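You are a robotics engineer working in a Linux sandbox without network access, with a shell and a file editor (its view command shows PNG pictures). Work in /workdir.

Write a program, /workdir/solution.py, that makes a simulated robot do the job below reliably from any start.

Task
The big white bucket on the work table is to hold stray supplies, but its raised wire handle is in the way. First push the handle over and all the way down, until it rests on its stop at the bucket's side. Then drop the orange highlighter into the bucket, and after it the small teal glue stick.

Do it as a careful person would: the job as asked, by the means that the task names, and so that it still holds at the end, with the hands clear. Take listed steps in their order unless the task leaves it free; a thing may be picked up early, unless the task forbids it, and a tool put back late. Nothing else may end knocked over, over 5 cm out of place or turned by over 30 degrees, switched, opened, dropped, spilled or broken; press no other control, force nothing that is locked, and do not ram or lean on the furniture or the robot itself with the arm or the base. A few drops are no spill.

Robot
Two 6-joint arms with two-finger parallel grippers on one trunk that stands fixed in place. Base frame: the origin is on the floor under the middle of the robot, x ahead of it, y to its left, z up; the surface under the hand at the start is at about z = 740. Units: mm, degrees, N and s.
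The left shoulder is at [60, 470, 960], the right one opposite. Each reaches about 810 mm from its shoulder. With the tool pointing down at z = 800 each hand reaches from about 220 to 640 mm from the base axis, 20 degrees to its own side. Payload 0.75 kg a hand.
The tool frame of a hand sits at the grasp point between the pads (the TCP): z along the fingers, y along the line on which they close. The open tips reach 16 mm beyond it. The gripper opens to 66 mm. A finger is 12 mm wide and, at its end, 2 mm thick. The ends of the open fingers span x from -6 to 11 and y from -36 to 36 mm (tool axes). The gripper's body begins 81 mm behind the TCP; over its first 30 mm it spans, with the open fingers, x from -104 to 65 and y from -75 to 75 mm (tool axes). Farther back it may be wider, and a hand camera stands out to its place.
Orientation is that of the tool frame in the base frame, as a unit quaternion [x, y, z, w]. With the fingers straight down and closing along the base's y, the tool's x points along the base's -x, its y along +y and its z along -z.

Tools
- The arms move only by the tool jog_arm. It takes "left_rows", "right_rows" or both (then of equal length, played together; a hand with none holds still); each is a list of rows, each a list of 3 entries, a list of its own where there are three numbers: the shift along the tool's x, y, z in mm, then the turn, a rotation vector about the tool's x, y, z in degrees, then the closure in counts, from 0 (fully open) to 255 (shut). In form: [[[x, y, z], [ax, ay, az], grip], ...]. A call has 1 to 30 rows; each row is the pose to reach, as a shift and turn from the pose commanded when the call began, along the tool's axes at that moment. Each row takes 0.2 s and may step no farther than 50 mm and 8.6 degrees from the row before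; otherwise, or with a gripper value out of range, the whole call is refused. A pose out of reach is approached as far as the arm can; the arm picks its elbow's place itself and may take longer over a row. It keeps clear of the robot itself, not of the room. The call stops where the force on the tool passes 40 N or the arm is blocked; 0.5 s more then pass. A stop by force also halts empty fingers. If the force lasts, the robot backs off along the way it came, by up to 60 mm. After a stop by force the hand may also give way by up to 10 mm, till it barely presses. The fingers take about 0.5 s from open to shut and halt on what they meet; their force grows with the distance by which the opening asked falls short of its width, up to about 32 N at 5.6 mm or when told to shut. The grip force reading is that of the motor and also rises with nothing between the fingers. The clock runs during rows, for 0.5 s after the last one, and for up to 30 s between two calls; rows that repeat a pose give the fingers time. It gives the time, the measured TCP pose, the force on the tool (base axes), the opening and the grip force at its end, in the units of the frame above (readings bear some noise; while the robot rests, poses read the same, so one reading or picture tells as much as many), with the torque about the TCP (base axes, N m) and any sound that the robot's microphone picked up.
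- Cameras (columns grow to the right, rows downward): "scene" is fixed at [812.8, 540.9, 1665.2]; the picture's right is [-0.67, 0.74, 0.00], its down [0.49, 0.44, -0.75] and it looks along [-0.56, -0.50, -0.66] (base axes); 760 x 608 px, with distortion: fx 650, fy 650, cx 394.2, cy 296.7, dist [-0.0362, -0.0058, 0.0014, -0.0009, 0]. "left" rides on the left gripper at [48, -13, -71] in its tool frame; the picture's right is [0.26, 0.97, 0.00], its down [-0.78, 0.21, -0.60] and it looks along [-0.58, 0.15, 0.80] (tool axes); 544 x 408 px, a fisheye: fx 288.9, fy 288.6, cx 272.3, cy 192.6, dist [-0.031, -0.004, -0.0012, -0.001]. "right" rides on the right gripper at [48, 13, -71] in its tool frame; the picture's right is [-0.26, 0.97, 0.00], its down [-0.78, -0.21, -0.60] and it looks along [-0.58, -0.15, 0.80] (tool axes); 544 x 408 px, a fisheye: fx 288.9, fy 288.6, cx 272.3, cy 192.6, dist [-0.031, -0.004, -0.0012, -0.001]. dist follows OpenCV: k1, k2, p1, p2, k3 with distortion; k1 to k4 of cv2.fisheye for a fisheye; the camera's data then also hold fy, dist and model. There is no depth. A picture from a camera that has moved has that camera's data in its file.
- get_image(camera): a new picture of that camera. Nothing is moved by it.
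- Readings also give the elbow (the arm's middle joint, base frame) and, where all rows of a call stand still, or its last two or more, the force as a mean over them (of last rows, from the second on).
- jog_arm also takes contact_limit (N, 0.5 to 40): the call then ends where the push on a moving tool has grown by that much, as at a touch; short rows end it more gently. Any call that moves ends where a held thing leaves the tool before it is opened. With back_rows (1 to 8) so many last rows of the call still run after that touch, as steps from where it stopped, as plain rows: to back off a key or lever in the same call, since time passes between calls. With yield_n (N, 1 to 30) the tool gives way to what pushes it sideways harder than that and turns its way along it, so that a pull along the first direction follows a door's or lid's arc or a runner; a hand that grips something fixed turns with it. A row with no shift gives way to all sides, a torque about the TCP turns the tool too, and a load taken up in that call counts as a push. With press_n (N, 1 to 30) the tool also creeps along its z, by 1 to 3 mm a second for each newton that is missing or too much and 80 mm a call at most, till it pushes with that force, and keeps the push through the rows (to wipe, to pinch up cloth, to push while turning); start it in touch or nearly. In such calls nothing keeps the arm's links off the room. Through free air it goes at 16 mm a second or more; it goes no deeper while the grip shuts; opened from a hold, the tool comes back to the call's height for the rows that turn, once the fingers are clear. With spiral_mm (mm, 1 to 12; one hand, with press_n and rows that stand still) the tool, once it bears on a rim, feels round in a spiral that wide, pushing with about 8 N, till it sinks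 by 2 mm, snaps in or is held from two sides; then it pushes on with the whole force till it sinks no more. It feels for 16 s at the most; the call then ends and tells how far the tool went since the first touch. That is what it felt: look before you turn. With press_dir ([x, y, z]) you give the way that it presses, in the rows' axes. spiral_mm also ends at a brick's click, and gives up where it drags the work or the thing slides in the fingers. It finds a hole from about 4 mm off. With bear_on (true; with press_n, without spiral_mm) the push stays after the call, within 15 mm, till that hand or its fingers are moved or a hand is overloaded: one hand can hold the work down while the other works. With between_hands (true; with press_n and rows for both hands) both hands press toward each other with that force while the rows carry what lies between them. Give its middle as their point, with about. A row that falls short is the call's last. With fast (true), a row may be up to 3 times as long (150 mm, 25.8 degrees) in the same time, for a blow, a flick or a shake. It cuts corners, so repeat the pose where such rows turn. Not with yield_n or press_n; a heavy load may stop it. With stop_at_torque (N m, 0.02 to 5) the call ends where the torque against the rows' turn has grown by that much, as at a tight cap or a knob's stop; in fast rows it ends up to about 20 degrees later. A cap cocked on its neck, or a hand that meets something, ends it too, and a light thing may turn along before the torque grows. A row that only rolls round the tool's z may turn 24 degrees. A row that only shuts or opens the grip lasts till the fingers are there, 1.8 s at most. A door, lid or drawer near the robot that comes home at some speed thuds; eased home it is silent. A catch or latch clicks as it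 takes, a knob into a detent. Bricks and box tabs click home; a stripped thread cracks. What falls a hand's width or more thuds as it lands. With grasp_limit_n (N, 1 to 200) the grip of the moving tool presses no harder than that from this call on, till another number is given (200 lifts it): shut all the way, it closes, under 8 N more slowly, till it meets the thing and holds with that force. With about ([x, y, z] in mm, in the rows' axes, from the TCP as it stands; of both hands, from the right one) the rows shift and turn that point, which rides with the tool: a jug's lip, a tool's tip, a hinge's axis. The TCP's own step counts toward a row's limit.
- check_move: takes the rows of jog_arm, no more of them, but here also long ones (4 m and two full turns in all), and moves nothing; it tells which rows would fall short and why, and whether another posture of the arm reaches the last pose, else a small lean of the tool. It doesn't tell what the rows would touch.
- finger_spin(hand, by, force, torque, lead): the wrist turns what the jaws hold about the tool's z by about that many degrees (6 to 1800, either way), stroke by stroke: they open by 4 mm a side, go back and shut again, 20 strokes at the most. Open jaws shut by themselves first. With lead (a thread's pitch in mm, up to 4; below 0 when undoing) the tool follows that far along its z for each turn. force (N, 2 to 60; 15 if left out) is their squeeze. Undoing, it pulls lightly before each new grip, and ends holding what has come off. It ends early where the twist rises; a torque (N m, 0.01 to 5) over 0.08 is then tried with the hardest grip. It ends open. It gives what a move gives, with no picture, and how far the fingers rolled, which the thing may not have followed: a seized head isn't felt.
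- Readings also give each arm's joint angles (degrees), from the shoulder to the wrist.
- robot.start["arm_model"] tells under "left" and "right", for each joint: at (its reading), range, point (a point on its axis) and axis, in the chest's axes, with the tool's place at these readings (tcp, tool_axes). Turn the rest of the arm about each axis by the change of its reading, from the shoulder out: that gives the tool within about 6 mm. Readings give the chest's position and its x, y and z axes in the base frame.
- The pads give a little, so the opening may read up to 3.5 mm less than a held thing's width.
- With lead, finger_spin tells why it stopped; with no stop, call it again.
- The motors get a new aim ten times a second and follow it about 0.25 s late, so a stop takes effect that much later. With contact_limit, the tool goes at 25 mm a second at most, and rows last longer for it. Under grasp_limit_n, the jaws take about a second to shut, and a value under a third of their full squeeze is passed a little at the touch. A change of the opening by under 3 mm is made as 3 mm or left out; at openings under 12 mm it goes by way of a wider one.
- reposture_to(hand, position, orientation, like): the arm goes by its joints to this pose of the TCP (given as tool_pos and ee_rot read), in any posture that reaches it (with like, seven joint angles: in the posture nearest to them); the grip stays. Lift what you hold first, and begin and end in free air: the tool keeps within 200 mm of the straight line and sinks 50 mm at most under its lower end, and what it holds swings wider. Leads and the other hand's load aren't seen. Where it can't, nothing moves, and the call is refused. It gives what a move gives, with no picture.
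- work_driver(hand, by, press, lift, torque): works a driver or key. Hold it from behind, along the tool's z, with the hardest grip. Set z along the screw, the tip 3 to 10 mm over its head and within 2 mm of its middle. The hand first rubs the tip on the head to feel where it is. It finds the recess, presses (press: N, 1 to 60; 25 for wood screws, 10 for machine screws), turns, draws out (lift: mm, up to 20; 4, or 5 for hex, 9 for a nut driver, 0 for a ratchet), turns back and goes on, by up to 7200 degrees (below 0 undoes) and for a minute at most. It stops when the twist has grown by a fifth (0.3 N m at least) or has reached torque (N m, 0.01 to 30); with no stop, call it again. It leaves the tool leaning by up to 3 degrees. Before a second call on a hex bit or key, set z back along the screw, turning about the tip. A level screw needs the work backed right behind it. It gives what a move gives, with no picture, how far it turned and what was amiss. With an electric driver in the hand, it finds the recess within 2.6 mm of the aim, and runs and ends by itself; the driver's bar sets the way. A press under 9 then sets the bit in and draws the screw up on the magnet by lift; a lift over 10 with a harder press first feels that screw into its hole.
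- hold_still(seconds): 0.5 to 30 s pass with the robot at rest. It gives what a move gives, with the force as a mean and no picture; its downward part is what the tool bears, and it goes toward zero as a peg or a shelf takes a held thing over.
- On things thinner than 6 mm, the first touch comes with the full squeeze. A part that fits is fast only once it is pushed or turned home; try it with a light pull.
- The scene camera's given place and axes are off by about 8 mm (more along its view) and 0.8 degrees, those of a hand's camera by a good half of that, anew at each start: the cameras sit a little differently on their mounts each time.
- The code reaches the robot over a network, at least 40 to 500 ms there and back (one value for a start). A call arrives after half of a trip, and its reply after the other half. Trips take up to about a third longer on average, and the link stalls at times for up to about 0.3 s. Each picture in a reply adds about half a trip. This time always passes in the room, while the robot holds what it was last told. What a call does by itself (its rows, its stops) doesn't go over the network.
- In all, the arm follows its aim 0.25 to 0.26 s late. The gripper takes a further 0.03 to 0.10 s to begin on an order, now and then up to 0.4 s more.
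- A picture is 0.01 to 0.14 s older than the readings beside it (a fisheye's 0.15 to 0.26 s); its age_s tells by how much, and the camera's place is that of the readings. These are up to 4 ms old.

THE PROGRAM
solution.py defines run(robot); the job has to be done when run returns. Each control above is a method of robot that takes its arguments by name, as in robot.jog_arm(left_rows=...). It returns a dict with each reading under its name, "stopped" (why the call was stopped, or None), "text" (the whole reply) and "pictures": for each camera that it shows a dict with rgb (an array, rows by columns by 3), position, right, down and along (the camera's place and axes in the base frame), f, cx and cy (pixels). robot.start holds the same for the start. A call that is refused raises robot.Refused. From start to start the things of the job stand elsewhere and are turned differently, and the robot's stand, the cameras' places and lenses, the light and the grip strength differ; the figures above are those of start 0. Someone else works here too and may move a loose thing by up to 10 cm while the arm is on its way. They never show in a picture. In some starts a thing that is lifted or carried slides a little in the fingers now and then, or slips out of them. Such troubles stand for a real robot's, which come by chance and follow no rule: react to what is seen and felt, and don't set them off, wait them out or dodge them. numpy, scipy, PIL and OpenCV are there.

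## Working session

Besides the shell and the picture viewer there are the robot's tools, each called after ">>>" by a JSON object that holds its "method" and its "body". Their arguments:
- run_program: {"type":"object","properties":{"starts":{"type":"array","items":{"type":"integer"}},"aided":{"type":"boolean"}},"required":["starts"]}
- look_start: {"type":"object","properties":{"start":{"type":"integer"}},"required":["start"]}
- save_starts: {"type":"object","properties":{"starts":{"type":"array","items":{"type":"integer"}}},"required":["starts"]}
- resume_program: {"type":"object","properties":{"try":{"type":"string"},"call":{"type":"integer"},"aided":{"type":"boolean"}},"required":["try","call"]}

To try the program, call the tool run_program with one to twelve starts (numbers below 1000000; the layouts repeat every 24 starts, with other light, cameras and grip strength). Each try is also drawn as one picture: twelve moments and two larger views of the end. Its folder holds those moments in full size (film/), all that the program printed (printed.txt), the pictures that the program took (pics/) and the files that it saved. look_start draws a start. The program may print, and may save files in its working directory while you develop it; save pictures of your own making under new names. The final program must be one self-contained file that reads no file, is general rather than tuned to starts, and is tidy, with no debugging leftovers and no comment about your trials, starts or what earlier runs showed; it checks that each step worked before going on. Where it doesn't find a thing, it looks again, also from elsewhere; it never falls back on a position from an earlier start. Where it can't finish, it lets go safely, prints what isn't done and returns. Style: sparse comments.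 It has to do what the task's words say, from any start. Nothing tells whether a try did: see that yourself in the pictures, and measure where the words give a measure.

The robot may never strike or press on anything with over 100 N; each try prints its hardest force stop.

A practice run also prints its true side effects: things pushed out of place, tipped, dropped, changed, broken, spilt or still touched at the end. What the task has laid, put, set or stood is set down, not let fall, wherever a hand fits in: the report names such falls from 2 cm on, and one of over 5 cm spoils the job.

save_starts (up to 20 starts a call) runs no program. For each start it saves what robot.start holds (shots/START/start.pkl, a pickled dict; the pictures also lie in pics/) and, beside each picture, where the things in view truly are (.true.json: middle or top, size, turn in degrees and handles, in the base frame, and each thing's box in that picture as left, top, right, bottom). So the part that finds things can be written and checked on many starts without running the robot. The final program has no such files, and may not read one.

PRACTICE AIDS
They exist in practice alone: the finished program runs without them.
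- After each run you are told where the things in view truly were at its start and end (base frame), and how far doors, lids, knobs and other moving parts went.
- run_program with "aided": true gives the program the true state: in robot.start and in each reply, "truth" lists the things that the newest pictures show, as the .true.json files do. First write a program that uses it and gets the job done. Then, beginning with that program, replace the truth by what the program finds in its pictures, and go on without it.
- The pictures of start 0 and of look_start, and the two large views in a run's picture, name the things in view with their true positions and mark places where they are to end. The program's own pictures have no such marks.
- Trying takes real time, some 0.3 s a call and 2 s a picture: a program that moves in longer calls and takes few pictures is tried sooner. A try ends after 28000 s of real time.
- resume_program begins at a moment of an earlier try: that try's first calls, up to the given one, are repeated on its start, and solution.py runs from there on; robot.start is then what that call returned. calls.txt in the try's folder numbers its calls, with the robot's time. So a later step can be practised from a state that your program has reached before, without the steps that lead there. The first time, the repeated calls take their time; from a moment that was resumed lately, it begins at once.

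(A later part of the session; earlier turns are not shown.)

```bash
cd /workdir && cat src/e_arm.py dev.py
```

```text
# ---------------------------------------------------------------- arms

@dataclass
class Pose:
    p: np.ndarray
    axes: np.ndarray

    def apply(self, points):
        return self.p + points @ self.axes.T

    def local(self, points):
        return (points - self.p) @ self.axes

    def moved(self, shift):
        return Pose(self.p + shift, self.axes)

    def line_to(self, other, step):
        spin = cv2.Rodrigues(self.axes.T @ other.axes)[0]
        count = int(max(norm(other.p - self.p) / step, np.degrees(np.linalg.norm(spin)) / 5)) + 1
        return [Pose(self.p + (other.p - self.p) * t, self.axes @ cv2.Rodrigues(spin * t)[0])
                for t in np.linspace(0, 1, count + 1)[1:]]


def tool_axes(yaw, pitch, roll=0.0):
    """Fingers leaning from straight down toward yaw by pitch, the camera behind them unless rolled."""
    return turn(UP, yaw) @ turn((0, 1, 0), 180 - pitch) @ turn(UP, roll)


def read_pose(reply, side):
    return Pose(np.array(reply[side + '_tool_pos'], float), Rotation.from_quat(reply[side + '_ee_rot']).as_matrix())


class Room:
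    """What the arms have to keep clear of."""

    def __init__(self):
        self.bucket = None
        self.handle = None
        self.things = {}
        self.clutter = np.zeros((0, 3))

    def beside_clutter(self, points):
        return cdist(points[:, :2], self.clutter[:, :2]).min(1, initial=1000)

    def clearance(self, points, radii, skip=()):
        x, z = points[:, 0], points[:, 2]
        ahead, above = x - DECK_FRONT, z - DECK_TOP
        deck = np.where((ahead > 0) & (above > 0), np.hypot(ahead, above), np.maximum(ahead, above))
        # The robot's own deck is known exactly, so a small gap from it counts double.
        gaps = [2 * (deck - radii - 4) + radii]
        if self.bucket is not None:
            r = norm((points - self.bucket) * FLAT)
            outer = np.where((z > TABLE + 120) & (z < RIM_Z - 15), GRIP_RISE - 10, RIM_R)
            gaps.append(np.hypot(np.maximum(np.maximum(r - outer, RIM_R - 8 - r), 0), np.maximum(z - RIM_Z, 0)))
        if self.handle is not None and 'handle' not in skip:
            gaps.append(cdist(points, self.handle).min(1) - GRIP_R)
        for kind, thing in self.things.items():
            if kind not in skip:
                gaps.append(cdist(points, thing.spine()).min(1) - kind.radius)
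        if z.min() < CLUTTER_TOP + 40:
            gaps.append(np.hypot(self.beside_clutter(points), np.maximum(z - CLUTTER_TOP, 0)) + 10)
        return float((np.min(gaps, 0) - radii).min())


class Arm:
    HOUSING = np.vstack([
        block((-24, 24), np.linspace(-75, 75, 7), (-81, -111)),
        block((-104, -80, -55), (-23, 23), (-82, -105, -130)),
        block((42, 65), (-24, 0, 24), (-63, -88)),
    ])

    def __init__(self, robot, side, room):
        self.robot, self.side, self.room = robot, side, room
        model = robot.start['arm_model'][side]
        shoulder, elbow, wrist = np.array(model['point'])[[1, 3, 5]]
        self.shoulder = shoulder + robot.start['chest position']
        self.upper, self.fore, self.hand = norm(np.array([elbow - shoulder, wrist - elbow, model['tcp'] - wrist]))
        lean = (elbow - shoulder) @ unit((wrist - shoulder) * FLAT), (elbow - shoulder)[2]
        bend = np.degrees(np.arctan2(*lean)) - model['at'][1]
        limits = np.array(model['range'])[[0, 1, 3, 4, 5, 6]] + np.array([0, bend, -bend, 0, 0, 0])[:, None]
        self.low = np.maximum(limits[:, 0] + 4, (-100, -60, 18, -80, 12, -180))
        self.high = np.minimum(limits[:, 1] - 4, (100, 90, 150, 80, 180, 180))
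        self.reply = robot.start
        self.aim = self.pose
        self.closure = 0
        self.load = None
        self.first_pose = self.pose
        self.first_view = View(robot.start['pictures'][side], self.pose, self.width)

    @property
    def pose(self):
        return read_pose(self.reply, self.side)

    @property
    def width(self):
        return self.reply[self.side + '_width']

    def facing(self, point):
        return float(bearing(point - self.shoulder))

    def angles(self, pose):
        """Waist, upper arm from upright, elbow, and the wrist's roll, pitch and roll."""
        wrist = pose.p - self.hand * pose.axes[:, 2] - self.shoulder
        span = norm(wrist)
        elbow = np.arccos(np.clip((span ** 2 - self.upper ** 2 - self.fore ** 2) / (2 * self.upper * self.fore), -1, 1))
        lean = np.arccos(wrist[2] / span) - np.arctan2(self.fore * np.sin(elbow), self.upper + self.fore * np.cos(elbow))
        waist = np.arctan2(wrist[1], wrist[0])
        m = tool_axes(np.degrees(waist), 180 - np.degrees(lean + elbow)).T @ pose.axes
        return np.degrees([waist, lean, elbow, np.arctan2(m[1, 2], m[0, 2]), np.arccos(np.clip(m[2, 2], -1, 1)),
                           np.arctan2(m[2, 1], -m[2, 0])])

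    def reaches(self, pose, spare=0.0):
        q = self.angles(pose)
        return bool(np.all((q >= self.low + spare) & (q <= self.high - spare)))

    def links(self, q):
        """Elbow, wrist and tool pose at these angles."""
        forearm = tool_axes(q[0], 180 - q[1] - q[2])
        elbow = self.shoulder + self.upper * tool_axes(q[0], 180 - q[1])[:, 2]
        wrist = elbow + self.fore * forearm[:, 2]
        axes = forearm @ tool_axes(q[3], 180 - q[4], q[5])
        return elbow, wrist, Pose(wrist + self.hand * axes[:, 2], axes)

    def body(self, pose):
        """Spheres that cover the gripper's housing, the wrist and the forearm."""
        elbow, wrist, _ = self.links(self.angles(pose))
        limb = np.vstack([np.linspace(wrist, pose.apply(-125 * UP), 4), np.linspace(elbow, wrist, 9)])
        return np.vstack([pose.apply(self.HOUSING), limb]), np.repeat((0, 39), (len(self.HOUSING), len(limb)))

    def clearance(self, pose, width=None, skip=()):
        fingers = pose.apply(finger_pair(round(self.width if width is None else width)))
        parts = [self.body(pose), (fingers, np.zeros(len(fingers)))]
        if self.load:
            parts.append((pose.apply(self.load.spine()), np.full(7, self.load.kind.radius)))
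        return self.room.clearance(*(np.concatenate(column) for column in zip(*parts)), skip)

    def strain(self, pose):
        """How nearly straight the arm is. A straight arm reads its own friction as a large force."""
        return max(45 - self.angles(pose)[2], 0)

    def raised(self, pose, z):
        """The pose at another height, leaning outward as far as the arm needs."""
        hinge = heading(self.facing(pose.p) - 90)
        options = (Pose(at_height(pose.p, z), turn(hinge, lean) @ pose.axes) for lean in range(0, 70, 5))
        return next((option for option in options if self.reaches(option)), None)

    def swing(self, start, goal):
        a, b = self.angles(start), self.angles(goal)
        fine = [self.links(q)[2] for q in np.linspace(a, b, 21)]
        longest = max(norm(one.p - other.p) for one, other in zip(fine, fine[1:]))
        count = int(max(20 * longest / 28, np.abs(b - a).sum() / 9, np.abs(b - a).max() / 5)) + 1
        return [self.links(q)[2] for q in np.linspace(a, b, count + 1)[1:-1]] + [goal]

    def route(self, goal, skip=(), level=0):
        """A way up, across and down that keeps its distance, and crosses at the level or as little above it as it can."""
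        start = self.aim
        hang = (start.p - start.apply(self.load.spine()))[:, 2].max() + self.load.kind.radius if self.load else TIP
        lowest = max(min(start.p[2], goal.p[2]), CLUTTER_TOP + 35 + max(hang, TIP))
        ends = [(end.p, self.clearance(end, skip=skip) - 3) for end in (start, goal)]
        best, best_margin = None, -np.inf
        for z in sorted(np.arange(lowest, 1260, 25), key=lambda z: (z < level - 20, abs(z - level))):
            up, over = (end if end.p[2] >= z - 1 else self.raised(end, z) for end in (start, goal))
            if up is None or over is None:
                continue
            rise = start.line_to(up, 25) if up is not start else []
            fall = over.line_to(goal, 20) if over is not goal else []
            if not all(self.reaches(pose, -3) for pose in rise + fall):
                continue
            path = rise + self.swing(up, over) + fall
            gaps = np.array([self.clearance(pose, skip=skip) for pose in path])
            wanted = [min(35, *(gap + 0.3 * max(norm(pose.p - p) - 40, 0) for p, gap in ends)) for pose in path]
            margin = (gaps - wanted).min()
            if margin >= 0:
                return path
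            if margin > best_margin and gaps.min() >= min(12, *(gap - 3 for _, gap in ends)):
                best, best_margin = path, margin
        if best is None:
            raise Trouble(f'the {self.side} arm has no clear way')
        return best

    def follow(self, path):
        """Play the poses as rows. Returns False if the robot cut the motion short."""
        for i in range(0, len(path), 30):
            part = path[i:i + 30]
            rows = [[self.aim.local(pose.p).tolist(),
                     Rotation.from_matrix(self.aim.axes.T @ pose.axes).as_rotvec(degrees=True).tolist(),
                     self.closure] for pose in part]
            self.reply = self.robot.jog_arm(**{self.side + '_rows': rows})
            cut_short = self.reply['stopped'] or 'as far as the arm can' in self.reply['text']
            self.aim = self.pose if cut_short else part[-1]
            if self.load and not self.grips(self.load.kind):
                name, self.load = self.load.kind.name, None
                raise Trouble(f'the {name} slipped out of the fingers')
            if cut_short:
                return False
        return True

    def grips(self, kind):
        return -7 < self.width - 2 * kind.radius < 5

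    def travel(self, goal, skip=(), level=0):
        for _ in range(3):
            if self.follow(self.route(goal, skip, level)):
                return
        raise Trouble(f'the {self.side} arm was stopped on its way')

    def back_off(self, shift):
        """Go straight along the shift, as far as the arm reaches."""
        path = self.aim.line_to(self.aim.moved(shift), 15)
        self.follow(list(itertools.takewhile(lambda pose: self.reaches(pose, -2), path)))

    def slide(self, goal, step=12):
        """Go straight to the goal, allowing for how far the soft joints now trail the command."""
        return self.follow(self.aim.line_to(Pose(self.aim.p + goal.p - self.pose.p, goal.axes), step))

    def settle(self, goal, tolerance=3.0):
        for _ in range(4):
            lead = self.aim.p + goal.p - 2 * self.pose.p
            blocked = lead[2] < -25
            if blocked or norm(goal.p - self.pose.p) < tolerance or not self.slide(goal):
                break

    def set_width(self, width):
        closure = int(np.clip(round(255 * (1 - width / OPEN_WIDTH)), 0, 255))
        if closure != self.closure:
            self.closure = closure
            self.follow([self.aim] * 4)

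    def sees(self, pose, points):
        """Which points the hand camera would show from that pose, with the fingers open."""
        view = self.first_view
        pixels = view.project(self.first_pose.apply(pose.local(points)))
        spread = pixels[..., None, :] + 12 * heading(np.arange(0, 360, 90.0))[:, :2]
        return np.isfinite(view.sample(view.white, spread)).all(-1)

    def camera_at(self, pose):
        return pose.apply(self.first_pose.local(self.first_view.position))

    def look(self):
        self.reply = self.robot.hold_still(seconds=0.5)
        return View(self.robot.get_image(camera=self.side)['pictures'][self.side], self.pose, self.width)


@lru_cache(maxsize=None)
def finger_pair(width):
    return np.vstack([finger_shape(width, 1), finger_shape(width, -1)])




# ======== dev
import pickle, traceback, time as _time
np.set_printoptions(precision=1, suppress=True, linewidth=250)
_LOG = []; _REC = []; _ST = {'clock': 0, 'n': 0, 'truth': {}}
def note(*a):
    _LOG.append(f"[{_ST['n']} {_ST['clock']:.0f}s] " + ' '.join(
        (f'{x.centre} ax {bearing(x.axis):.0f} {"S" if x.standing else "L"} m{x.match:.2f}' + _err(x)) if isinstance(x, Thing)
        else str(np.round(x, 2).tolist()) if isinstance(x, (np.ndarray, float)) or (isinstance(x, tuple) and x and not isinstance(x[0], str)) else str(x) for x in a))
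def _err(t):
    o = _ST['truth'].get('highlighter' if t.kind is HIGHLIGHTER else 'glue stick')
    return f" err {t.centre - o['centre']}" if o else ''
class _Spy:
    def __init__(s, robot):
        s.r = robot; s.Refused = robot.Refused; s.start = robot.start; s.last = robot.start; s.take(robot.start)
    def take(s, r):
        t = r.get('truth') or []
        for o in (t.get('things', []) if isinstance(t, dict) else t): _ST['truth'][o['name']] = o
    def __getattr__(s, name):
        def call(**kw):
            r = getattr(s.r, name)(**kw); _ST['n'] += 1; s.take(r)
            if 'clock' in r: s.last = r; _ST['clock'] = r['clock']
            if r.get('stopped'): note('STOPPED', r['stopped'][:110], *[r[k] for k in r if k.startswith(r['stopped'].split('(')[1][:4]) and k.endswith(('pos', 'force', 'angles'))] if '(' in r['stopped'] else [])
            for line in r['text'].splitlines():
                if not line.startswith(('clock', 'left_', 'right_', 'chest', 'taken', 'stops so far')) and 'joints allow' not in line and line != r.get('stopped'): note('TEXT', line[:200])
            if name == 'get_image':
                c = kw['camera']; pic = dict(r['pictures'][c]); pic['rgb'] = cv2.imencode('.png', pic['rgb'])[1]
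                _REC.append(dict(n=_ST['n'], cam=c, pic=pic, truth=dict(_ST['truth']), read={k: v for k, v in s.last.items() if k.startswith(('left_', 'right_'))}))
            return r
        return call
_run = run
_print = print
def print(*a):
    note('PRINT', *a); _print(*a)
def run(robot):
    t = _time.process_time()
    try:
        _run(_Spy(robot))
    except Exception:
        note(traceback.format_exc()); raise
    finally:
        note('cpu', _time.process_time() - t)
        open('log.txt', 'w').write('\n'.join(_LOG) + '\n'); pickle.dump(_REC, open('rec.pkl', 'wb'))
```

```bash
cd /workdir && cat src/f_job.py
```

```text
# ---------------------------------------------------------------- the job

def best_of(options):
    """The choice with the highest score among (score, choice) pairs, or None."""
    return max(options, key=lambda option: option[0], default=(None, None))[1]


def grasp_pose(thing, grasp, width=None):
    """The hand's pose for a grasp: yaw, pitch, sideways lean and place along the thing."""
    yaw, pitch, lean, along = grasp
    if thing.standing:
        return Pose(at_height(thing.centre, thing.top - 25), tool_axes(yaw, pitch))
    yaw += (bearing(thing.axis) - yaw + 90) % 180 - 90
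    axes = tool_axes(yaw, pitch) @ turn((1, 0, 0), lean)
    tips = (finger_pair(width or thing.gape) @ axes[2]).min()
    height = -tips - thing.kind.radius
    aside = heading(yaw + 90) * (axes[:, 2] @ heading(yaw + 90)) * height / axes[2, 2]
    return Pose(at_height(thing.centre + along * heading(yaw) + aside, TABLE - tips), axes)


class Job:
    def __init__(self, robot):
        self.robot = robot
        self.room = Room()
        self.right, self.left = self.arms = [Arm(robot, side, self.room) for side in ('right', 'left')]
        self.scene_bias = np.zeros(3)
        self.pushed_yaw = None
        self.handle_angle = UPRIGHT
        self.lifted_from = {}
        self.used = []

    def scene(self):
        return View(self.robot.get_image(camera='scene')['pictures']['scene'])

    def other(self, arm):
        return self.left if arm is self.right else self.right

    def repeats(self, pose, within=30):
        """How many poses like this one the step has used; a new round prefers others."""
        return sum(norm(pose.p - used.p) < within and np.trace(pose.axes.T @ used.axes) > 2.8 for used in self.used)

    def park(self, arm):
        home = Pose(at_height(arm.shoulder + (230, 0, 0), 1160), tool_axes(0, 0))
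        if norm(arm.aim.p - home.p) > 30:
            arm.travel(home)

    def look_from(self, arm, pose):
        self.used.append(pose)
        self.park(self.other(arm))
        arm.travel(pose)
        arm.set_width(OPEN_WIDTH)
        return arm.look()

    # ---- the bucket and its handle

    def view_from_side(self, centre, merit):
        """A picture of the whole bucket, from the place with the highest merit(arm, pose, direction of view)."""
        options = []
        for arm, direction in itertools.product(self.arms, range(-80, 81, 10)):
            squint = bearing(arm.first_pose.axes.T @ arm.first_view.axes[:, 2] * (-1, 1, 0))
            pose = Pose(at_height(centre, 1150) - 290 * heading(direction), tool_axes(direction - squint * 0.7, 17))
            if abs(pose.p[1]) < 520 and pose.p[0] > 110 and arm.reaches(pose, 3) and arm.clearance(pose) > 50:
                score = merit(arm, pose, direction) - 0.3 * (arm is self.left) - self.repeats(pose, 120)
                options.append((score, (arm, pose)))
        if not options:
            raise Trouble('there is no place to view the bucket from')
        return self.look_from(*best_of(options))

    def search_bucket(self):
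        for y in (-200, -200, 100, -400):
            spot = np.array([480.0, y, 0])
            sight = sight_bucket(self.view_from_side(spot, lambda arm, _, direction: -abs(direction - arm.facing(spot)) / 90))
            if sight:
                return sight
        raise Trouble('the bucket was not found')

    def study_bucket(self):
        """Find the bucket and the yaw of its label, which tells the side that the handle folds to."""
        overview = sight_bucket(self.scene())
        sights = [overview or self.search_bucket()]
        yaws = np.arange(0, 360, 2.0)
        for views_left in range(4, -1, -1):
            centre = np.average([s.centre for s in sights], 0, [s.support ** 2 for s in sights])
            found, seen = np.sum([handle_match(sight, yaws, self.handle_angle) for sight in sights], 0)
            yaw, share = yaws[found.argmax()], found.max() / max(seen[found.argmax()], 1)
            votes = sum(label_votes(sight, yaw) - label_votes(sight, yaw + 180) for sight in sights)
            self.room.bucket = centre
            self.room.handle = handle_shape(centre, yaw, self.handle_angle).reshape(-1, 3)
            note('study', centre, yaw, votes, share, [round(s.support, 2) for s in sights])
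            if len(sights) > 1 and (abs(votes) >= 16 and share > 0.5 or not views_left and abs(votes) >= 6 and share > 0.4):
                self.scene_bias = centre - overview.centre if overview else np.zeros(3)
                return yaw if votes > 0 else yaw + 180
            if views_left:
                view = self.view_from_side(centre, lambda _, __, direction: abs(heading(direction) @ heading(yaw)))
                sight = sight_bucket(view, centre)
                if sight and norm(sight.centre - centre) < 65:
                    sights.append(sight)
                elif sight and sight.support > 0.5:
                    raise Trouble('the bucket has moved')
        raise Trouble('the pictures do not show which way the handle folds')

    def check_bucket(self, arm):
        """Make sure, with the hand over the bucket, that it still stands where it stood."""
        sights = [(sight_bucket(self.scene(), self.room.bucket), self.scene_bias), (sight_bucket(arm.look(), self.room.bucket), 0)]
        note('check', [s and (round(s.support, 2), (s.centre + b - self.room.bucket).round().tolist()) for s, b in sights])
        sight, bias = best_of((sight.support, (sight, bias)) for sight, bias in sights if sight) or (None, 0)
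        if sight and sight.support > 0.5 and norm(sight.centre + bias - self.room.bucket) > 35:
            self.room.bucket = sight.centre + bias
            raise Trouble('the bucket has moved')

    def measure_handle(self, yaw):
        """The handle's angle above level. One that no picture shows is down behind the bucket."""
        centre = self.room.bucket
        shapes = np.array([handle_shape(centre, yaw, angle) for angle in (STOP, STOP, UPRIGHT)])
        angles, yaws = np.meshgrid(np.arange(STOP, UPRIGHT + 1, 5), yaw + np.arange(-6, 7, 3))
        found = seen = np.zeros(angles.shape)

        def merit(arm, pose, _):
            return 2 * np.mean(arm.sees(pose, shapes) & ~behind_bucket(arm.camera_at(pose), centre, shapes))

        for _ in range(3):
            for view in (self.view_from_side(centre, merit), self.scene()):
                sight = sight_bucket(view, centre)
                if sight:
                    counts = np.reshape(handle_match(sight, yaws, angles), (2, *angles.shape))
                    found, seen = found + counts[0], seen + counts[1]
            share = (found / np.maximum(seen, 30)).max(0)
            note('angles', share.round(2), seen[2])
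            if share.max() > 0.55:
                return angles[0, share.argmax()]
        if seen[:, -1].max() < 40:
            raise Trouble('the handle cannot be seen')
        return UPRIGHT if share[-1] > 0.45 else STOP

    def plan_push(self, yaw):
        """An arm with the start and end of a sweep in which its shut fingers reach through the handle."""
        centre, angle = self.room.bucket, self.handle_angle
        axis, rise, forward = heading(yaw), rising(yaw, angle), rising(yaw, angle - 90)
        falling = np.vstack([handle_shape(centre, yaw, a).reshape(-1, 3)[::2] for a in np.arange(angle - 15, STOP, -15)])
        options = []
        for arm, place, swivel, pitch, roll in itertools.product(
                self.arms, (90, 72, 108, 55, 125, 42, 138, 32, 148), range(-60, 61, 15), range(10, 81, 10), (0, 60, -60)):
            along, up, _ = heading(place)
            contact = at_height(centre, PIVOT_Z) + (WIRE_SPAN + (WIRE_RISE - WIRE_SPAN) * up) * (along * axis + up * rise)
            axes = tool_axes(arm.facing(contact) + swivel, pitch, roll)
            inward = -axes[:, 2] @ (along * axis + up * rise)
            if inward < 0.6:
                continue
            touch = Pose(contact + (34 / inward - TIP) * axes[:, 2], axes)
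            end = touch.moved(50 * forward)
            for run_up in (80, 65, 50):
                start = touch.moved(-run_up * forward)
                if not (arm.reaches(start, 2) and arm.reaches(end, 2) and arm.raised(start, 1150)):
                    continue
                points, radii = arm.body(end)
                gap = min(arm.clearance(start, 0), arm.clearance(arm.raised(start, start.p[2] + 40) or start, 0),
                          arm.clearance(end, 0, ['handle']), (cdist(points, falling).min(1) - radii).min())
                cost = (0.2 * abs(place - 90) + 0.05 * (pitch + abs(swivel) + abs(roll)) + 3 * (arm is self.left)
                        + 0.6 * max(arm.strain(start), arm.strain(end)) + 15 * self.repeats(start))
                if gap > 12:
                    options.append((min(gap, 45) - cost, (arm, start, end)))
        if not options:
            raise Trouble('the handle is out of reach')
        return best_of(options)

    def fold_handle(self):
        """One round of work on the handle. Returns True once it is seen to rest on its stop."""
        if self.pushed_yaw is not None:
            self.handle_angle = self.measure_handle(self.pushed_yaw)
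            if self.handle_angle <= STOP + 10:
                self.room.handle = None
                return True
        yaw = self.study_bucket()
        arm, start, end = self.plan_push(yaw)
        note('push', arm.side, self.room.bucket, yaw, start.p, arm.clearance(start, 0), arm.angles(start))
        self.park(self.other(arm))
        arm.travel(arm.raised(start, 1150))
        self.check_bucket(arm)
        self.used.append(start)
        arm.set_width(0)
        arm.travel(start)
        arm.settle(start, 6)
        self.pushed_yaw = yaw
        arm.slide(end, 8)
        arm.back_off(-60 * end.axes[:, 2])
        return False

    # ---- finding and taking a thing

    def spot(self, view, kind, near=None, within=np.inf):
        """The best match of the thing on the table, outside the bucket, or None."""
        for thing in sight_things(view, kind, near):
            outside = self.room.bucket is None or norm((thing.centre - self.room.bucket) * FLAT) > FOOT_R
            if outside and (near is None or norm((thing.centre - near) * FLAT) < within):
                return thing
        return None

    def lookout(self, arm, spot, yaws, heights):
        """A pose from which the hand camera shows the table around the spot, or None."""
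        spot = at_height(spot, TABLE + 20)
        around = spot + np.vstack([r * heading(np.arange(0, 360, 30.0)) for r in (25, 60, 75, 120)])
        options = []
        for yaw, z, back, pitch in itertools.product(yaws, heights, (-30, 10, 50, 90, 130), (0, -15, 15)):
            pose = Pose(at_height(spot, z) - back * heading(yaw), tool_axes(yaw, pitch))
            if arm.reaches(pose, 3) and arm.clearance(pose, OPEN_WIDTH) > 30:
                eye = arm.camera_at(pose)
                shown = arm.sees(pose, around) & ~behind_bucket(eye, self.room.bucket, around)
                cost = 0.002 * (norm(eye - spot) + abs(pitch) + arm.strain(pose)) + 0.1 * (yaw != yaws[0])
                options.append((shown.mean() - cost - 0.3 * self.repeats(pose, 50), pose))
        return best_of(options)

    def find(self, kind):
        """Look for the thing with the scene camera, first as the arms stand and then with them parked."""
        thing = self.spot(self.scene(), kind)
        if thing is None or thing.match < 0.5:
            for arm in self.arms:
                self.park(arm)
            thing = self.spot(self.scene(), kind)
        return thing

    def search(self, kind):
        """Look for the thing with the hands, all over the table."""
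        last = self.room.things.pop(kind, None)
        spots = [last.centre] if last else []
        spots += [self.room.bucket + 200 * heading(direction) for direction in (135, 200, 70, 270, 0)]
        spots += [np.array([x, y, 0.0]) for x, y in ((330, 180), (330, 420), (540, 250), (300, -30))]
        for spot in spots:
            arm = self.left if spot[1] > 0 else self.right
            pose = self.lookout(arm, spot, arm.facing(spot) + np.array([0, 45, -45]), (1060, 1140))
            thing = pose and self.spot(self.look_from(arm, pose), kind)
            if thing and thing.match > 0.5:
                return thing
        raise Trouble(f'the {kind.name} was not found')

    def grasps(self, arm, thing):
        """The grasps from above that this arm can make, with their scores."""
        facing = arm.facing(thing.centre)
        if thing.standing:
            grasps = itertools.product(facing + np.arange(-150, 151, 15), range(-30, 31, 10), [0], [0])
        else:
            spare = thing.kind.length / 2 - 22
            grasps = itertools.product(bearing(thing.axis) + np.array([0, 180]), (0, 12, -12, 25, -25, 40, -40),
                                       (0, 10, -10, 20, -20), np.linspace(-spare, spare, 5))
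        for grasp in grasps:
            pose = grasp_pose(thing, grasp)
            if arm.reaches(pose, 6) and arm.reaches(pose.moved(90 * UP), 2):
                gap = min(arm.clearance(pose.moved(z * UP), thing.gape, [thing.kind]) for z in (0, 45, 90))
                overhang = np.mean(self.room.beside_clutter(pose.apply(arm.HOUSING)) < 15)
                cost = (0.25 * abs(grasp[1]) + 0.6 * abs(grasp[2]) + 0.15 * abs(grasp[3]) + 0.02 * abs(arm.angles(pose)[5])
                        + 0.4 * arm.strain(pose) + 10 * overhang + 12 * self.repeats(pose, 25))
                if gap > 5:
                    yield min(gap, 35) - cost, grasp

    def choose_arm(self, thing):
        """The arm with the best grasp, favouring one that also reaches the bucket."""
        load = Thing(thing.kind, np.zeros(3), UP if thing.standing else heading(0))
        options = []
        for arm in self.arms:
            bonus = 25 * (self.drop_pose(arm, load) is not None)
            options += [(score + bonus, (arm, grasp)) for score, grasp in self.grasps(arm, thing)]
        if not options:
            raise Trouble(f'the {thing.kind.name} is out of reach')
        return best_of(options)

    def resight(self, view, thing, within):
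        seen = self.spot(view, thing.kind, thing.centre, within)
        note('resight', thing.kind.name, seen)
        if seen is None:
            raise Trouble(f'the {thing.kind.name} is not where it was seen')
        self.room.things[thing.kind] = seen
        return seen

    def survey(self, view, thing):
        """Note what stands around the thing."""
        for kind, known in self.room.things.items():
            seen = self.spot(view, kind, known.centre, 130)
            if kind is not thing.kind and seen and seen.match > 0.6:
                self.room.things[kind] = seen
        cells, _, occupied = table_cells(view, thing.centre, 150)
        for known in self.room.things.values():
            body = known.spine()
            shadow = view.on_level(view.project(np.vstack([body, 2 * body[[0, -1]] - body[[1, -2]]])), TABLE)
            occupied &= cdist(cells.reshape(-1, 3), shadow).min(1).reshape(occupied.shape) > 3 * known.kind.radius
        self.room.clutter = cells[occupied][::3]

    def line_up(self, arm, thing):
        """Bring the open fingers just above the thing. Returns it as last seen, and the grasp."""
        planned = grasp = None

        def above():
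            pose = grasp_pose(thing, grasp)
            return Pose(at_height(pose.p, thing.top + TIP + 30), pose.axes)

        for _ in range(5):
            if (planned is None or norm(thing.centre - planned.centre) > 15
                    or abs(thing.axis @ planned.axis) < 0.98):
                planned, grasp = thing, best_of(self.grasps(arm, thing))
                note('grasp', arm.side, grasp, len(self.room.clutter))
                if grasp is None:
                    raise Trouble(f'the {arm.side} hand cannot get at the {thing.kind.name}')
                arm.set_width(thing.gape)
                arm.travel(above(), [thing.kind])
            arm.settle(above(), 4)
            thing = self.resight(arm.look(), thing, 50)
            if abs(thing.axis @ planned.axis) >= 0.98 and norm((above().p - arm.pose.p) * FLAT) < 8:
                return thing, grasp
        raise Trouble(f'the hand did not get in line with the {thing.kind.name}')

    def pick(self, thing):
        kind = thing.kind
        self.room.things[kind] = thing
        arm, grasp = self.choose_arm(thing)
        yaws = (grasp[0], arm.facing(thing.centre))
        pose = self.lookout(arm, thing.centre, yaws, (TABLE + 190, TABLE + 240, TABLE + 300))
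        view = self.look_from(arm, pose or grasp_pose(thing, grasp).moved(90 * UP))
        try:
            thing = self.resight(view, thing, 170)
            self.survey(view, thing)
            thing, grasp = self.line_up(arm, thing)
            self.grip(arm, thing, grasp)
        except Trouble:
            self.used.append(grasp_pose(thing, grasp))
            raise
        finally:
            self.room.clutter = np.zeros((0, 3))
        self.lifted_from[kind] = arm.pose
        del self.room.things[kind]
        arm.back_off(90 * UP)
        return arm

    def grip(self, arm, thing, grasp):
        kind = thing.kind
        pose = grasp_pose(thing, grasp)
        arm.slide(pose, 8)
        note('first', arm.pose.p - pose.p, arm.aim.p - arm.pose.p)
        arm.settle(pose, 3)
        note('down', arm.pose.p - pose.p, arm.aim.p - arm.pose.p)
        if arm.pose.p[2] > pose.p[2] + 7:
            raise Trouble(f'something keeps the fingers from the {kind.name}')
        seen = self.resight(arm.look(), thing, 25)
        note('offset', arm.pose.local(grasp_pose(seen, grasp).p))
        if seen.standing != thing.standing:
            raise Trouble(f'the {kind.name} stands otherwise than it seemed')
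        thing = Thing(kind, (thing.centre + seen.centre) / 2, thing.axis)
        if grasp[2]:
            # Leaning fingers can sink farther once they are nearly shut.
            arm.set_width(2 * kind.radius + 10)
        arm.settle(grasp_pose(thing, grasp, round(arm.width)), 3.5)
        arm.set_width(0)
        note('width', arm.width)
        if not arm.grips(kind):
            raise Trouble(f'the fingers missed the {kind.name}')
        arm.load = Thing(kind, arm.pose.local(thing.centre), thing.axis @ arm.pose.axes)

    # ---- putting it away

    def drop_pose(self, arm, load):
        """A pose that holds the load low in the bucket's mouth, or None."""
        centre = self.room.bucket
        facing = arm.facing(centre)
        options = []
        for pitch, roll, short, z in itertools.product(range(0, 61, 10), (0, 45, -45), (0, 25), (-25, 0, 25, 45)):
            axes = tool_axes(facing, pitch, roll)
            pose = Pose(at_height(centre - short * heading(facing) - axes @ load.centre, RIM_Z + z), axes)
            if arm.reaches(pose, 3) and arm.raised(pose, RIM_Z + 70):
                gap = arm.clearance(pose, OPEN_WIDTH)
                if gap > 22 and norm((pose.apply(load.spine()) - centre) * FLAT).max() < RIM_R - 45:
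                    cost = 0.2 * z + 0.1 * pitch + 0.4 * short + 0.05 * abs(roll) + 0.3 * arm.strain(pose)
                    options.append((min(gap, 35) - cost, pose))
        return best_of(options)

    def drop(self, arm, pose):
        self.used.append(pose)
        # The load may swing down in the fingers, so it crosses the rim with its whole length to spare.
        hang = norm(arm.load.spine()).max() + arm.load.kind.radius
        hover = arm.raised(pose, RIM_Z + 25 + hang) or arm.raised(pose, RIM_Z + 70)
        arm.travel(hover, level=hover.p[2])
        self.check_bucket(arm)
        arm.travel(pose)
        arm.settle(pose, 8)
        load, arm.load = arm.load, None
        arm.set_width(load.gape)

    def set_down(self, arm, taker=None):
        """Stand or lay the load on a bare spot of the table, for a taker if there is one."""
        load = arm.load
        held = self.lifted_from[load.kind]
        cells, bare, _ = table_cells(self.scene(), (350, 0), 300)
        space = cv2.distanceTransform(bare.astype(np.uint8), cv2.DIST_L2, 3) * 5
        spots = [(min(room, 110) - 0.1 * norm(cell[:2] - (340, 0)), cell)
                 for cell, room in zip(cells[::4, ::4].reshape(-1, 3), space[::4, ::4].flat) if cell[0] > DECK_FRONT + 90]
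        for _, spot in sorted(spots, key=lambda option: -option[0])[:150]:
            for swivel in (0, 45, -45, 90, -90):
                axes = turn(UP, arm.facing(spot) - arm.facing(held.p) + swivel) @ held.axes
                pose = Pose(at_height(spot - axes @ load.centre, held.p[2]), axes)
                thing = Thing(load.kind, pose.apply(load.centre), axes @ load.axis)
                if (arm.reaches(pose, 6) and arm.reaches(pose.moved(90 * UP), 2) and arm.clearance(pose, OPEN_WIDTH) > 45
                        and (taker is None or any(score > 22 for score, _ in self.grasps(taker, thing)))):
                    arm.travel(pose.moved(90 * UP))
                    self.release(arm, pose)
                    self.room.things[load.kind] = thing
                    return
        raise Trouble(f'there is no free spot for the {load.kind.name}')

    def release(self, arm, pose):
        arm.slide(pose.moved(12 * UP), 12)
        arm.slide(pose.moved(-2 * UP), 4)
        arm.settle(pose.moved(-UP), 3)
        note('set down', pose.p, arm.pose.p - pose.p)
        load, arm.load = arm.load, None
        arm.set_width(2 * load.kind.radius + 28)
        arm.back_off(90 * UP)

    def in_bucket(self, kind):
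        centre = self.room.bucket
        floor = at_height(centre, TABLE + 10) + np.vstack([r * heading(np.arange(0, 360, 30.0)) for r in (50, 85, 105)])
        options = []
        for arm, pitch, roll, back, aside, z in itertools.product(
                self.arms, (-10, 0, 15, 30, 45), (0, 90, -90, 160, -160), (0, 40), (-40, 0, 40), (1030, 1070)):
            facing = arm.facing(centre)
            pose = Pose(at_height(centre, z) - back * heading(facing) + aside * heading(facing + 90),
                        tool_axes(facing, pitch, roll))
            if arm.reaches(pose, 3) and arm.clearance(pose, OPEN_WIDTH) > 30:
                eye = arm.camera_at(pose)
                mouth = floor + (eye - floor) * (RIM_Z - TABLE) / (eye[2] - TABLE)
                shown = arm.sees(pose, floor) & (norm((mouth - centre) * FLAT) < RIM_R - 25)
                cost = abs(roll) / 2000 + norm(pose.p - arm.aim.p) / 4000 + arm.strain(pose) / 200
                options.append((shown.mean() - cost - 0.3 * self.repeats(pose, 50), (arm, pose)))
        return bool(options) and shows_inside(self.look_from(*best_of(options)), kind, centre)

    def deliver(self, kind):
        """One round of work on a thing. Returns True once it is seen to lie in the bucket."""
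        arm = next((arm for arm in self.arms if arm.load), None)
        if arm is None:
            thing = self.find(kind)
            note('found', thing)
            if thing is None and kind in self.lifted_from and self.in_bucket(kind):
                return True
            arm = self.pick(thing or self.search(kind))
        pose = self.drop_pose(arm, arm.load)
        if pose is None or self.repeats(pose) > 2 and self.drop_pose(self.other(arm), arm.load):
            self.set_down(arm, self.other(arm))
            self.park(arm)
            return False
        self.drop(arm, pose)
        return self.in_bucket(kind)

    # ---- going on after trouble

    def lift_clear(self):
        for arm in self.arms:
            if arm.pose.p[2] < TABLE + 130:
                if arm.load is None and 4 < arm.width < 40:
                    arm.set_width(arm.width + 20)
                arm.back_off(90 * UP)

    def attempt(self, step, rounds):
        self.used = []
        for _ in range(rounds):
            try:
                self.lift_clear()
                if step():
                    return True
            except (Trouble, self.robot.Refused) as trouble:
                print(f'Looking again: {trouble}')
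        return False

    def withdraw(self, arm):
        """Set down what the hand holds and park it. Returns True when that is done."""
        if arm.load:
            self.set_down(arm)
        self.park(arm)
        return True


def run(robot):
    job = Job(robot)
    view = job.scene()
    job.room.things = {kind: thing for kind in (HIGHLIGHTER, GLUE_STICK) for thing in sight_things(view, kind)[:1]}
    steps = [('folding the handle down', job.fold_handle, 7),
             ('dropping the highlighter into the bucket', lambda: job.deliver(HIGHLIGHTER), 12),
             ('dropping the glue stick into the bucket', lambda: job.deliver(GLUE_STICK), 12)]
    while steps and job.attempt(*steps[0][1:]):
        steps.pop(0)
    undone = [name for name, _, _ in steps]
    for arm in sorted(job.arms, key=lambda arm: arm.load is None):
        if not job.attempt(lambda: job.withdraw(arm), 3):
            undone.append(f'parking the {arm.side} arm')
    print('Not done: ' + ', '.join(undone) if undone else 'Done')
```

```bash
cd /workdir && cat src/c_bucket.py src/d_things.py
```

```text
# ---------------------------------------------------------------- the bucket in a picture

def wall_radius(z):
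    return FOOT_R + (z - TABLE) * 0.048


def outline(view, centres):
    """Points on the silhouette of buckets standing at centres, their pixels and outward normals."""
    centres = np.asarray(centres, float)[..., None, :] * FLAT
    to_camera = (view.position - centres) * FLAT
    facing = bearing(to_camera)
    edge = np.degrees(np.arccos(np.minimum(wall_radius(view.position[2]) / (norm(to_camera) + 1e-6), 1)))
    heights = np.linspace(TABLE + 15, PIVOT_Z - 20, 10)[:, None]
    parts = [
        centres + RIM_R * heading(facing + edge + np.linspace(0, 1, 24) * (360 - 2 * edge)) + UP * RIM_Z,
        centres + wall_radius(heights[::-1]) * heading(facing - edge) + UP * heights[::-1],
        centres + (FOOT_R - 1) * heading(facing + np.linspace(-0.9, 0.9, 12) * (edge + 0.1)) + UP * (TABLE + 8),
        centres + wall_radius(heights) * heading(facing + edge) + UP * heights,
    ]
    pixels = [view.project(part) for part in parts]
    out = np.concatenate([normals(p) for p in pixels], -2)
    points, pixels = np.concatenate(parts, -2), np.concatenate(pixels, -2)
    middle = view.project(centres + UP * (PIVOT_Z - 30))
    out *= np.sign(np.sum(out * (pixels - middle), -1, keepdims=True))
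    shown = (np.arange(points.shape[-2]) < 24) | (edge > 25)
    return points, pixels, out * shown[..., None]


def far_wall(view, centres, heights):
    """Arcs on the inside of the wall opposite the camera."""
    centres = np.asarray(centres, float)[..., None, None, :] * FLAT
    around = heading(bearing(centres - view.position) + np.linspace(-55, 55, 14))
    return centres + INNER_R * around + UP * np.array(heights)[:, None, None]


def landmarks(view, centre):
    """The silhouette and the two dark rings: points, pixels, normals, and which are on a ring."""
    edge = outline(view, centre)
    rings = far_wall(view, centre, RING_Z)
    rings = rings, view.project(rings), normals(view.project(rings))
    points, pixels, across = (np.vstack([a, *b]) for a, b in zip(edge, rings))
    return points, pixels, across, np.arange(len(points)) >= len(edge[0])


def step_down(view, pixels, offset):
    return np.nan_to_num(view.sample(view.white, pixels - offset) - view.sample(view.white, pixels + offset))


def groove(view, pixels, offset):
    flanks = np.minimum(view.sample(view.white, pixels - offset), view.sample(view.white, pixels + offset))
    return np.nan_to_num(flanks - view.sample(view.white, pixels))


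@dataclass
class BucketSight:
    view: View
    centre: np.ndarray
    support: float


def refine_bucket(view, centre, tilt):
    def model(x):
        return view.tilted([x[2], x[3], 0], x[4]), at_height(x, 0)

    x = np.array([centre[0], centre[1], tilt[0], tilt[1], 0], float)
    for reach in (9, 7, 5, 4):
        points, pixels, across, on_ring = landmarks(*model(x))
        scale = view.scale(points)
        shifts = np.linspace(-reach, reach, 25)[:, None]
        found = pixels + (shifts * scale)[..., None] * across
        marks = np.where(on_ring, 2 * groove(view, found, 3.5 * across), step_down(view, found, 1.5 * across))
        best = np.argmax(np.minimum(marks, 1.5) - 0.004 * np.abs(shifts), 0), np.arange(len(points))
        found, weight = found[best], np.clip(marks[best] / 0.12, 0, 1)

        def misfit(x):
            gaps = np.sum((landmarks(*model(x))[1] - found) * across, -1) / scale
            return np.r_[gaps * weight / 1.5, x[2:4] / view.doubt, x[4] / 5]

        fit = least_squares(misfit, x, loss='soft_l1', x_scale=[5, 5, 1, 1, 5], max_nfev=6)
        x = fit.x
    view, centre = model(x)
    close = np.abs(fit.fun[:-3]) < 1.2 * weight
    blemish = np.nan_to_num(view.sample(view.creases, view.project(far_wall(view, centre, PLAIN_Z)))).mean()
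    return BucketSight(view, centre, float(np.mean(close * weight) * (1 - blemish)))


def sight_bucket(view, near=None):
    """The best match of the bucket's white silhouette and rings, or None."""
    if near is None:
        xs, ys = np.arange(250, 780, 10), np.arange(-560, 400, 10)
    else:
        xs, ys = (c + np.arange(-150, 151, 10) for c in near[:2])
    grid = np.stack(np.meshgrid(xs, ys, [0.0], indexing='ij'), -1)[:, :, 0]
    hinge = unit(np.cross(UP, grid.mean((0, 1)) - view.position))
    tilts = np.outer(np.arange(-6, 7, 2) if view.doubt > 1 else [0], hinge)
    creases = cv2.dilate(view.creases, np.ones((5, 5), np.uint8))
    scores = []
    for tilt in tilts:
        guess = view.tilted(tilt)
        points, pixels, out = outline(guess, grid)
        edges = np.clip(step_down(guess, pixels, 6 * guess.scale(points)[..., None] * out) / 0.25, -0.3, 1)
        rings, plain = (np.nan_to_num(guess.sample(creases, guess.project(far_wall(guess, grid, z)))).mean((-1, -2))
                        for z in (RING_Z, PLAIN_Z))
        scores.append(edges.mean(-1) + 0.6 * (rings - plain))
    scores = np.array(scores)
    peaks = np.argwhere(scores == maximum_filter(scores, (3, 5, 5)))
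    peaks = peaks[np.argsort(-scores[tuple(peaks.T)])[:5]]
    best = max((refine_bucket(view, grid[i, j], tilts[k]) for k, i, j in peaks), key=lambda sight: sight.support)
    return best if best.support > MIN_SUPPORT else None


def rising(yaw, angle):
    """From the handle's hinge toward its grip. The label is at yaw; the handle folds to its left."""
    return heading(yaw + 90) * np.cos(np.radians(angle)) + UP * np.sin(np.radians(angle))


def handle_shape(centre, yaw, angle):
    """Points along the two wire legs and the grip."""
    axis, rise = heading(yaw), rising(yaw, angle)
    t = np.radians(np.linspace(14, 70, 16))[:, None]
    radius = WIRE_SPAN + (WIRE_RISE - WIRE_SPAN) * np.sin(t) ** 1.2
    legs = [radius * (side * np.cos(t) * axis + np.sin(t) * rise) for side in (1, -1)]
    grip = GRIP_RISE * rise + np.linspace(-0.9, 0.9, 16)[:, None] * GRIP_HALF * axis
    return at_height(centre, PIVOT_Z) + np.array(legs + [grip])


def behind_bucket(eye, centre, points):
    ahead = points[..., None, :] + unit(eye - points)[..., None, :] * np.arange(10, 300, 12)[:, None]
    return np.any((ahead[..., 2] < RIM_Z) & (norm((ahead - centre) * FLAT) < wall_radius(ahead[..., 2]) + 2), -1)


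def handle_match(sight, yaws, angles):
    """For each yaw and angle: the handle's points that the picture confirms, and those that it could."""
    view = sight.view
    points = np.array([handle_shape(sight.centre, yaw, angle) for yaw, angle in np.broadcast(yaws, angles)])
    pixels = view.project(points)
    across = normals(pixels)
    scale = view.scale(points)[..., None]
    is_grip = np.array([False, False, True])[:, None]
    flank = across * np.where(is_grip[..., None], (GRIP_R + 2) * scale + 1, 2 * scale + 1.3)
    found = []
    for shift in (-3, -1.5, 0, 1.5, 3):
        middle = pixels + shift * scale * across
        here = view.sample(view.white, middle)
        left, right = (here - view.sample(view.white, middle + side * flank) for side in (1, -1))
        line = np.maximum(np.minimum(left, right), np.minimum(-left, -right))
        bar = np.minimum(left, right) * 0.6 + np.maximum(left, right) * 0.15
        found.append(np.clip(np.nan_to_num(np.where(is_grip, bar, line)) / 0.1, 0, 1))
    seen = np.isfinite(view.sample(view.white, pixels)) & ~behind_bucket(view.position, sight.centre, points)
    return (np.array(found) * seen).sum(-1).max(0).sum(-1), seen.sum((-1, -2))


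def label_votes(sight, yaw):
    """Places on the wall that show the label's dark band at this yaw, less those that are bare."""
    view = sight.view
    around = heading(yaw + np.linspace(*BAND_ARC, 24))
    heights = BAND_Z + np.arange(-18, 19, 2.0)[:, None, None]
    points = sight.centre + wall_radius(heights) * around + UP * heights
    wall = view.sample(view.white, view.project(points))
    brim = sight.centre + heading(np.arange(0, 360, 6.0)) * (RIM_R - 3) + UP * (RIM_Z - 4)
    brightness = np.median(np.nan_to_num(view.sample(view.white, view.project(brim))))
    above, below = wall[-4:].max(0), wall[:4].max(0)
    clear = (np.sum(unit(view.position - points[9]) * around, -1) > 0.2) & (np.minimum(above, below) > brightness - 1.2)
    depth = np.minimum(above, below) - wall[4:-4].min(0)
    return int(2 * np.sum(clear & (depth > 0.35)) - np.sum(clear & (depth < 0.12)))


# ---------------------------------------------------------------- the small things in a picture

@dataclass
class Thing:
    kind: Kind
    centre: np.ndarray
    axis: np.ndarray
    match: float = 0.0

    @property
    def standing(self):
        return self.axis[2] > 0.5

    @property
    def top(self):
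        return TABLE + (self.kind.length if self.standing else 2 * self.kind.radius)

    @property
    def gape(self):
        """How far the fingers open to go round it."""
        return round(2 * self.kind.radius + (34 if self.standing else 28))

    def spine(self):
        reach = self.kind.length / 2 - self.kind.radius
        return self.centre + np.linspace(-reach, reach, 7)[:, None] * self.axis

    def coloured_part(self):
        across = unit(np.cross(self.axis, (1, 0, 0) if self.standing else UP))
        ring = heading(np.arange(0, 360, 30.0))[:, :2] @ [across, np.cross(self.axis, across)] * self.kind.radius
        return np.vstack([self.centre + t * self.axis + ring for t in np.linspace(*self.kind.coloured, 4)])


def colour_mask(view, kind):
    needed = kind.saturation * np.interp(view.value, (0.8, 0.97), (1, 0.6))
    return (view.hue > kind.hue[0]) & (view.hue < kind.hue[1]) & (view.saturation > needed) & (view.value > 0.1)


def colour_blobs(view, kind):
    """Convex patches of the thing's colour, each with the share of it that has the colour."""
    mask = (colour_mask(view, kind) & (view.value > kind.brightness * view.tone) & np.isfinite(view.white)).astype(np.uint8)
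    mask = cv2.morphologyEx(mask, cv2.MORPH_OPEN, np.ones((3, 3), np.uint8))
    gap = 2 * int(kind.seam * view.f / max(view.position[2] - TABLE, 100) + 0.99) + 1
    count, labels, stats, _ = cv2.connectedComponentsWithStats(cv2.dilate(mask, np.ones((gap, gap), np.uint8)))
    for i in 1 + np.argsort(-stats[1:, cv2.CC_STAT_AREA])[:20]:
        patch = (labels == i) & (mask > 0)
        if patch.sum() >= 25:
            hull = cv2.fillConvexPoly(np.zeros_like(mask), cv2.convexHull(cv2.findNonZero(patch.astype(np.uint8))), 1)
            yield hull > 0, patch.sum() / hull.sum()


def pixels_of(mask):
    return np.argwhere(mask)[:, ::-1].astype(float)


def overlap(view, thing, blob):
    model = view.covered_by(thing.coloured_part())
    shown = model & np.isfinite(view.white)
    return (model & blob).sum() / max((shown | blob).sum(), 0.6 * model.sum())


def fit_highlighter(view, blob, expected):
    kind = HIGHLIGHTER
    points = view.on_level(pixels_of(blob), TABLE + kind.radius)
    middle = points.mean(0)
    axis = unit(np.linalg.eigh(np.cov(points.T))[1][:, -1] * FLAT)
    low, high = np.percentile((points - middle) @ axis, (0.5, 99.5))
    if not 45 < high - low < 150:
        return None
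    shift = (low + high) / 2
    slack = max(np.ptp(kind.coloured) - (high - low), 0) / 2
    cut_off = np.isnan(view.sample(view.white, view.project(middle + np.outer((low - 8, high + 8), axis))))
    if cut_off[0] != cut_off[1]:
        shift += slack if cut_off[1] else -slack
    elif expected is not None:
        shift += np.clip((expected - middle) @ axis - shift, -slack, slack)
    thing = Thing(kind, middle + shift * axis, axis)
    flanks = view.project(thing.spine() + np.cross(axis, UP) * np.array([[[20.0]], [[-20.0]]]))
    plain = np.mean(~(view.sample(view.saturation, flanks) > 0.7 * np.median(view.saturation[blob])))
    thing.match = overlap(view, thing, blob) * min(plain / 0.6, 1)
    return thing


def fit_glue_stick(view, blob, expected):
    """The teal cap gives the place; the white body tells whether it stands or which way it lies."""
    kind = GLUE_STICK
    middle = pixels_of(blob).mean(0)
    cap = np.mean(kind.coloured)

    def posed(axis):
        z = TABLE + (kind.length / 2 + cap if axis[2] else kind.radius)
        return Thing(kind, view.on_level(middle, z)[0] - cap * axis, axis)

    def whiteness(thing):
        body = thing.centre + np.linspace(-42, 4, 8)[:, None] * thing.axis
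        across = unit(np.cross(thing.axis, view.position - thing.centre))
        stripes = view.project(body + np.array([-4, 4, -21, 21])[:, None, None] * across)
        left, right, *flanks = view.sample(view.white, stripes)
        gain = np.fmax(left, right) - np.fmin(*flanks) / 2 - np.fmax(*flanks) / 2
        capped = view.sample(blob.astype(np.float32), stripes[:2]).max(0) > 0.1
        return np.where(capped | np.isnan(gain), 0.5, np.clip(gain / 0.3, 0, 1)).mean()

    things = [posed(UP), max((posed(axis) for axis in heading(np.arange(0, 360, 4.0))), key=whiteness)]
    for thing in things:
        model = view.covered_by(thing.coloured_part())
        if model.any():
            level = (thing.centre + cap * thing.axis)[2]
            thing.centre = thing.centre + np.subtract(*view.on_level([middle, pixels_of(model).mean(0)], level))
            thing.match = overlap(view, thing, blob) * (0.5 + 0.5 * whiteness(thing)) * (1 if thing.standing else 0.85)
    return max(things, key=lambda thing: thing.match)


def sight_things(view, kind, expected=None):
    """Matches of this kind of thing on the table, the best first."""
    fit = fit_highlighter if kind is HIGHLIGHTER else fit_glue_stick
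    found = []
    for blob, filled in colour_blobs(view, kind):
        x, y, _ = view.on_level(pixels_of(blob).mean(0), TABLE + 40)[0]
        thing = fit(view, blob, expected) if 150 < x < 630 and abs(y) < 650 else None
        if thing:
            thing.match *= min(filled / 0.75, 1) * min(np.median(view.value[blob]) / view.tone / 0.7, 1) ** 1.5
            found.append(thing)
    return sorted((thing for thing in found if thing.match > MIN_MATCH), key=lambda thing: -thing.match)


def table_cells(view, centre, reach):
    """Points of the table around centre, and which of them look bare and which look occupied."""
    steps = np.arange(-reach, reach + 1, 5.0)
    cells = np.stack(np.meshgrid(centre[0] + steps, centre[1] + steps, [TABLE], indexing='ij'), -1)[:, :, 0]
    pixels = view.project(cells)
    saturation, value = view.sample(view.saturation, pixels), view.sample(view.value, pixels)
    grey = np.isfinite(view.sample(view.white, pixels)) & (saturation < 0.3) & (value > 0.15)
    tone = np.median(value[grey]) if grey.any() else 1.0
    bare = grey & (value > 0.5 * tone) & (value < 1.4 * tone)
    occupied = ~bare & (value > 0.9 * tone)
    speck = np.ones((5, 5), np.uint8)
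    return (cells, cv2.morphologyEx(bare.astype(np.uint8), cv2.MORPH_CLOSE, speck) > 0,
            cv2.morphologyEx(occupied.astype(np.uint8), cv2.MORPH_OPEN, speck) > 0)


def shows_inside(view, kind, centre):
    """Whether the picture shows the thing's colour on the bucket's floor."""
    pixels = pixels_of(colour_mask(view, kind) & np.isfinite(view.white))
    if not len(pixels):
        return False
    inside = ((norm((view.on_level(pixels, RIM_Z) - centre) * FLAT) < RIM_R - 15)
              & (norm((view.on_level(pixels, TABLE + 15) - centre) * FLAT) < FOOT_R + 45))
    area = inside.sum() / view.scale(at_height(centre, TABLE)) ** 2
    return area > 0.25 * np.ptp(kind.coloured) * 2 * kind.radius
```

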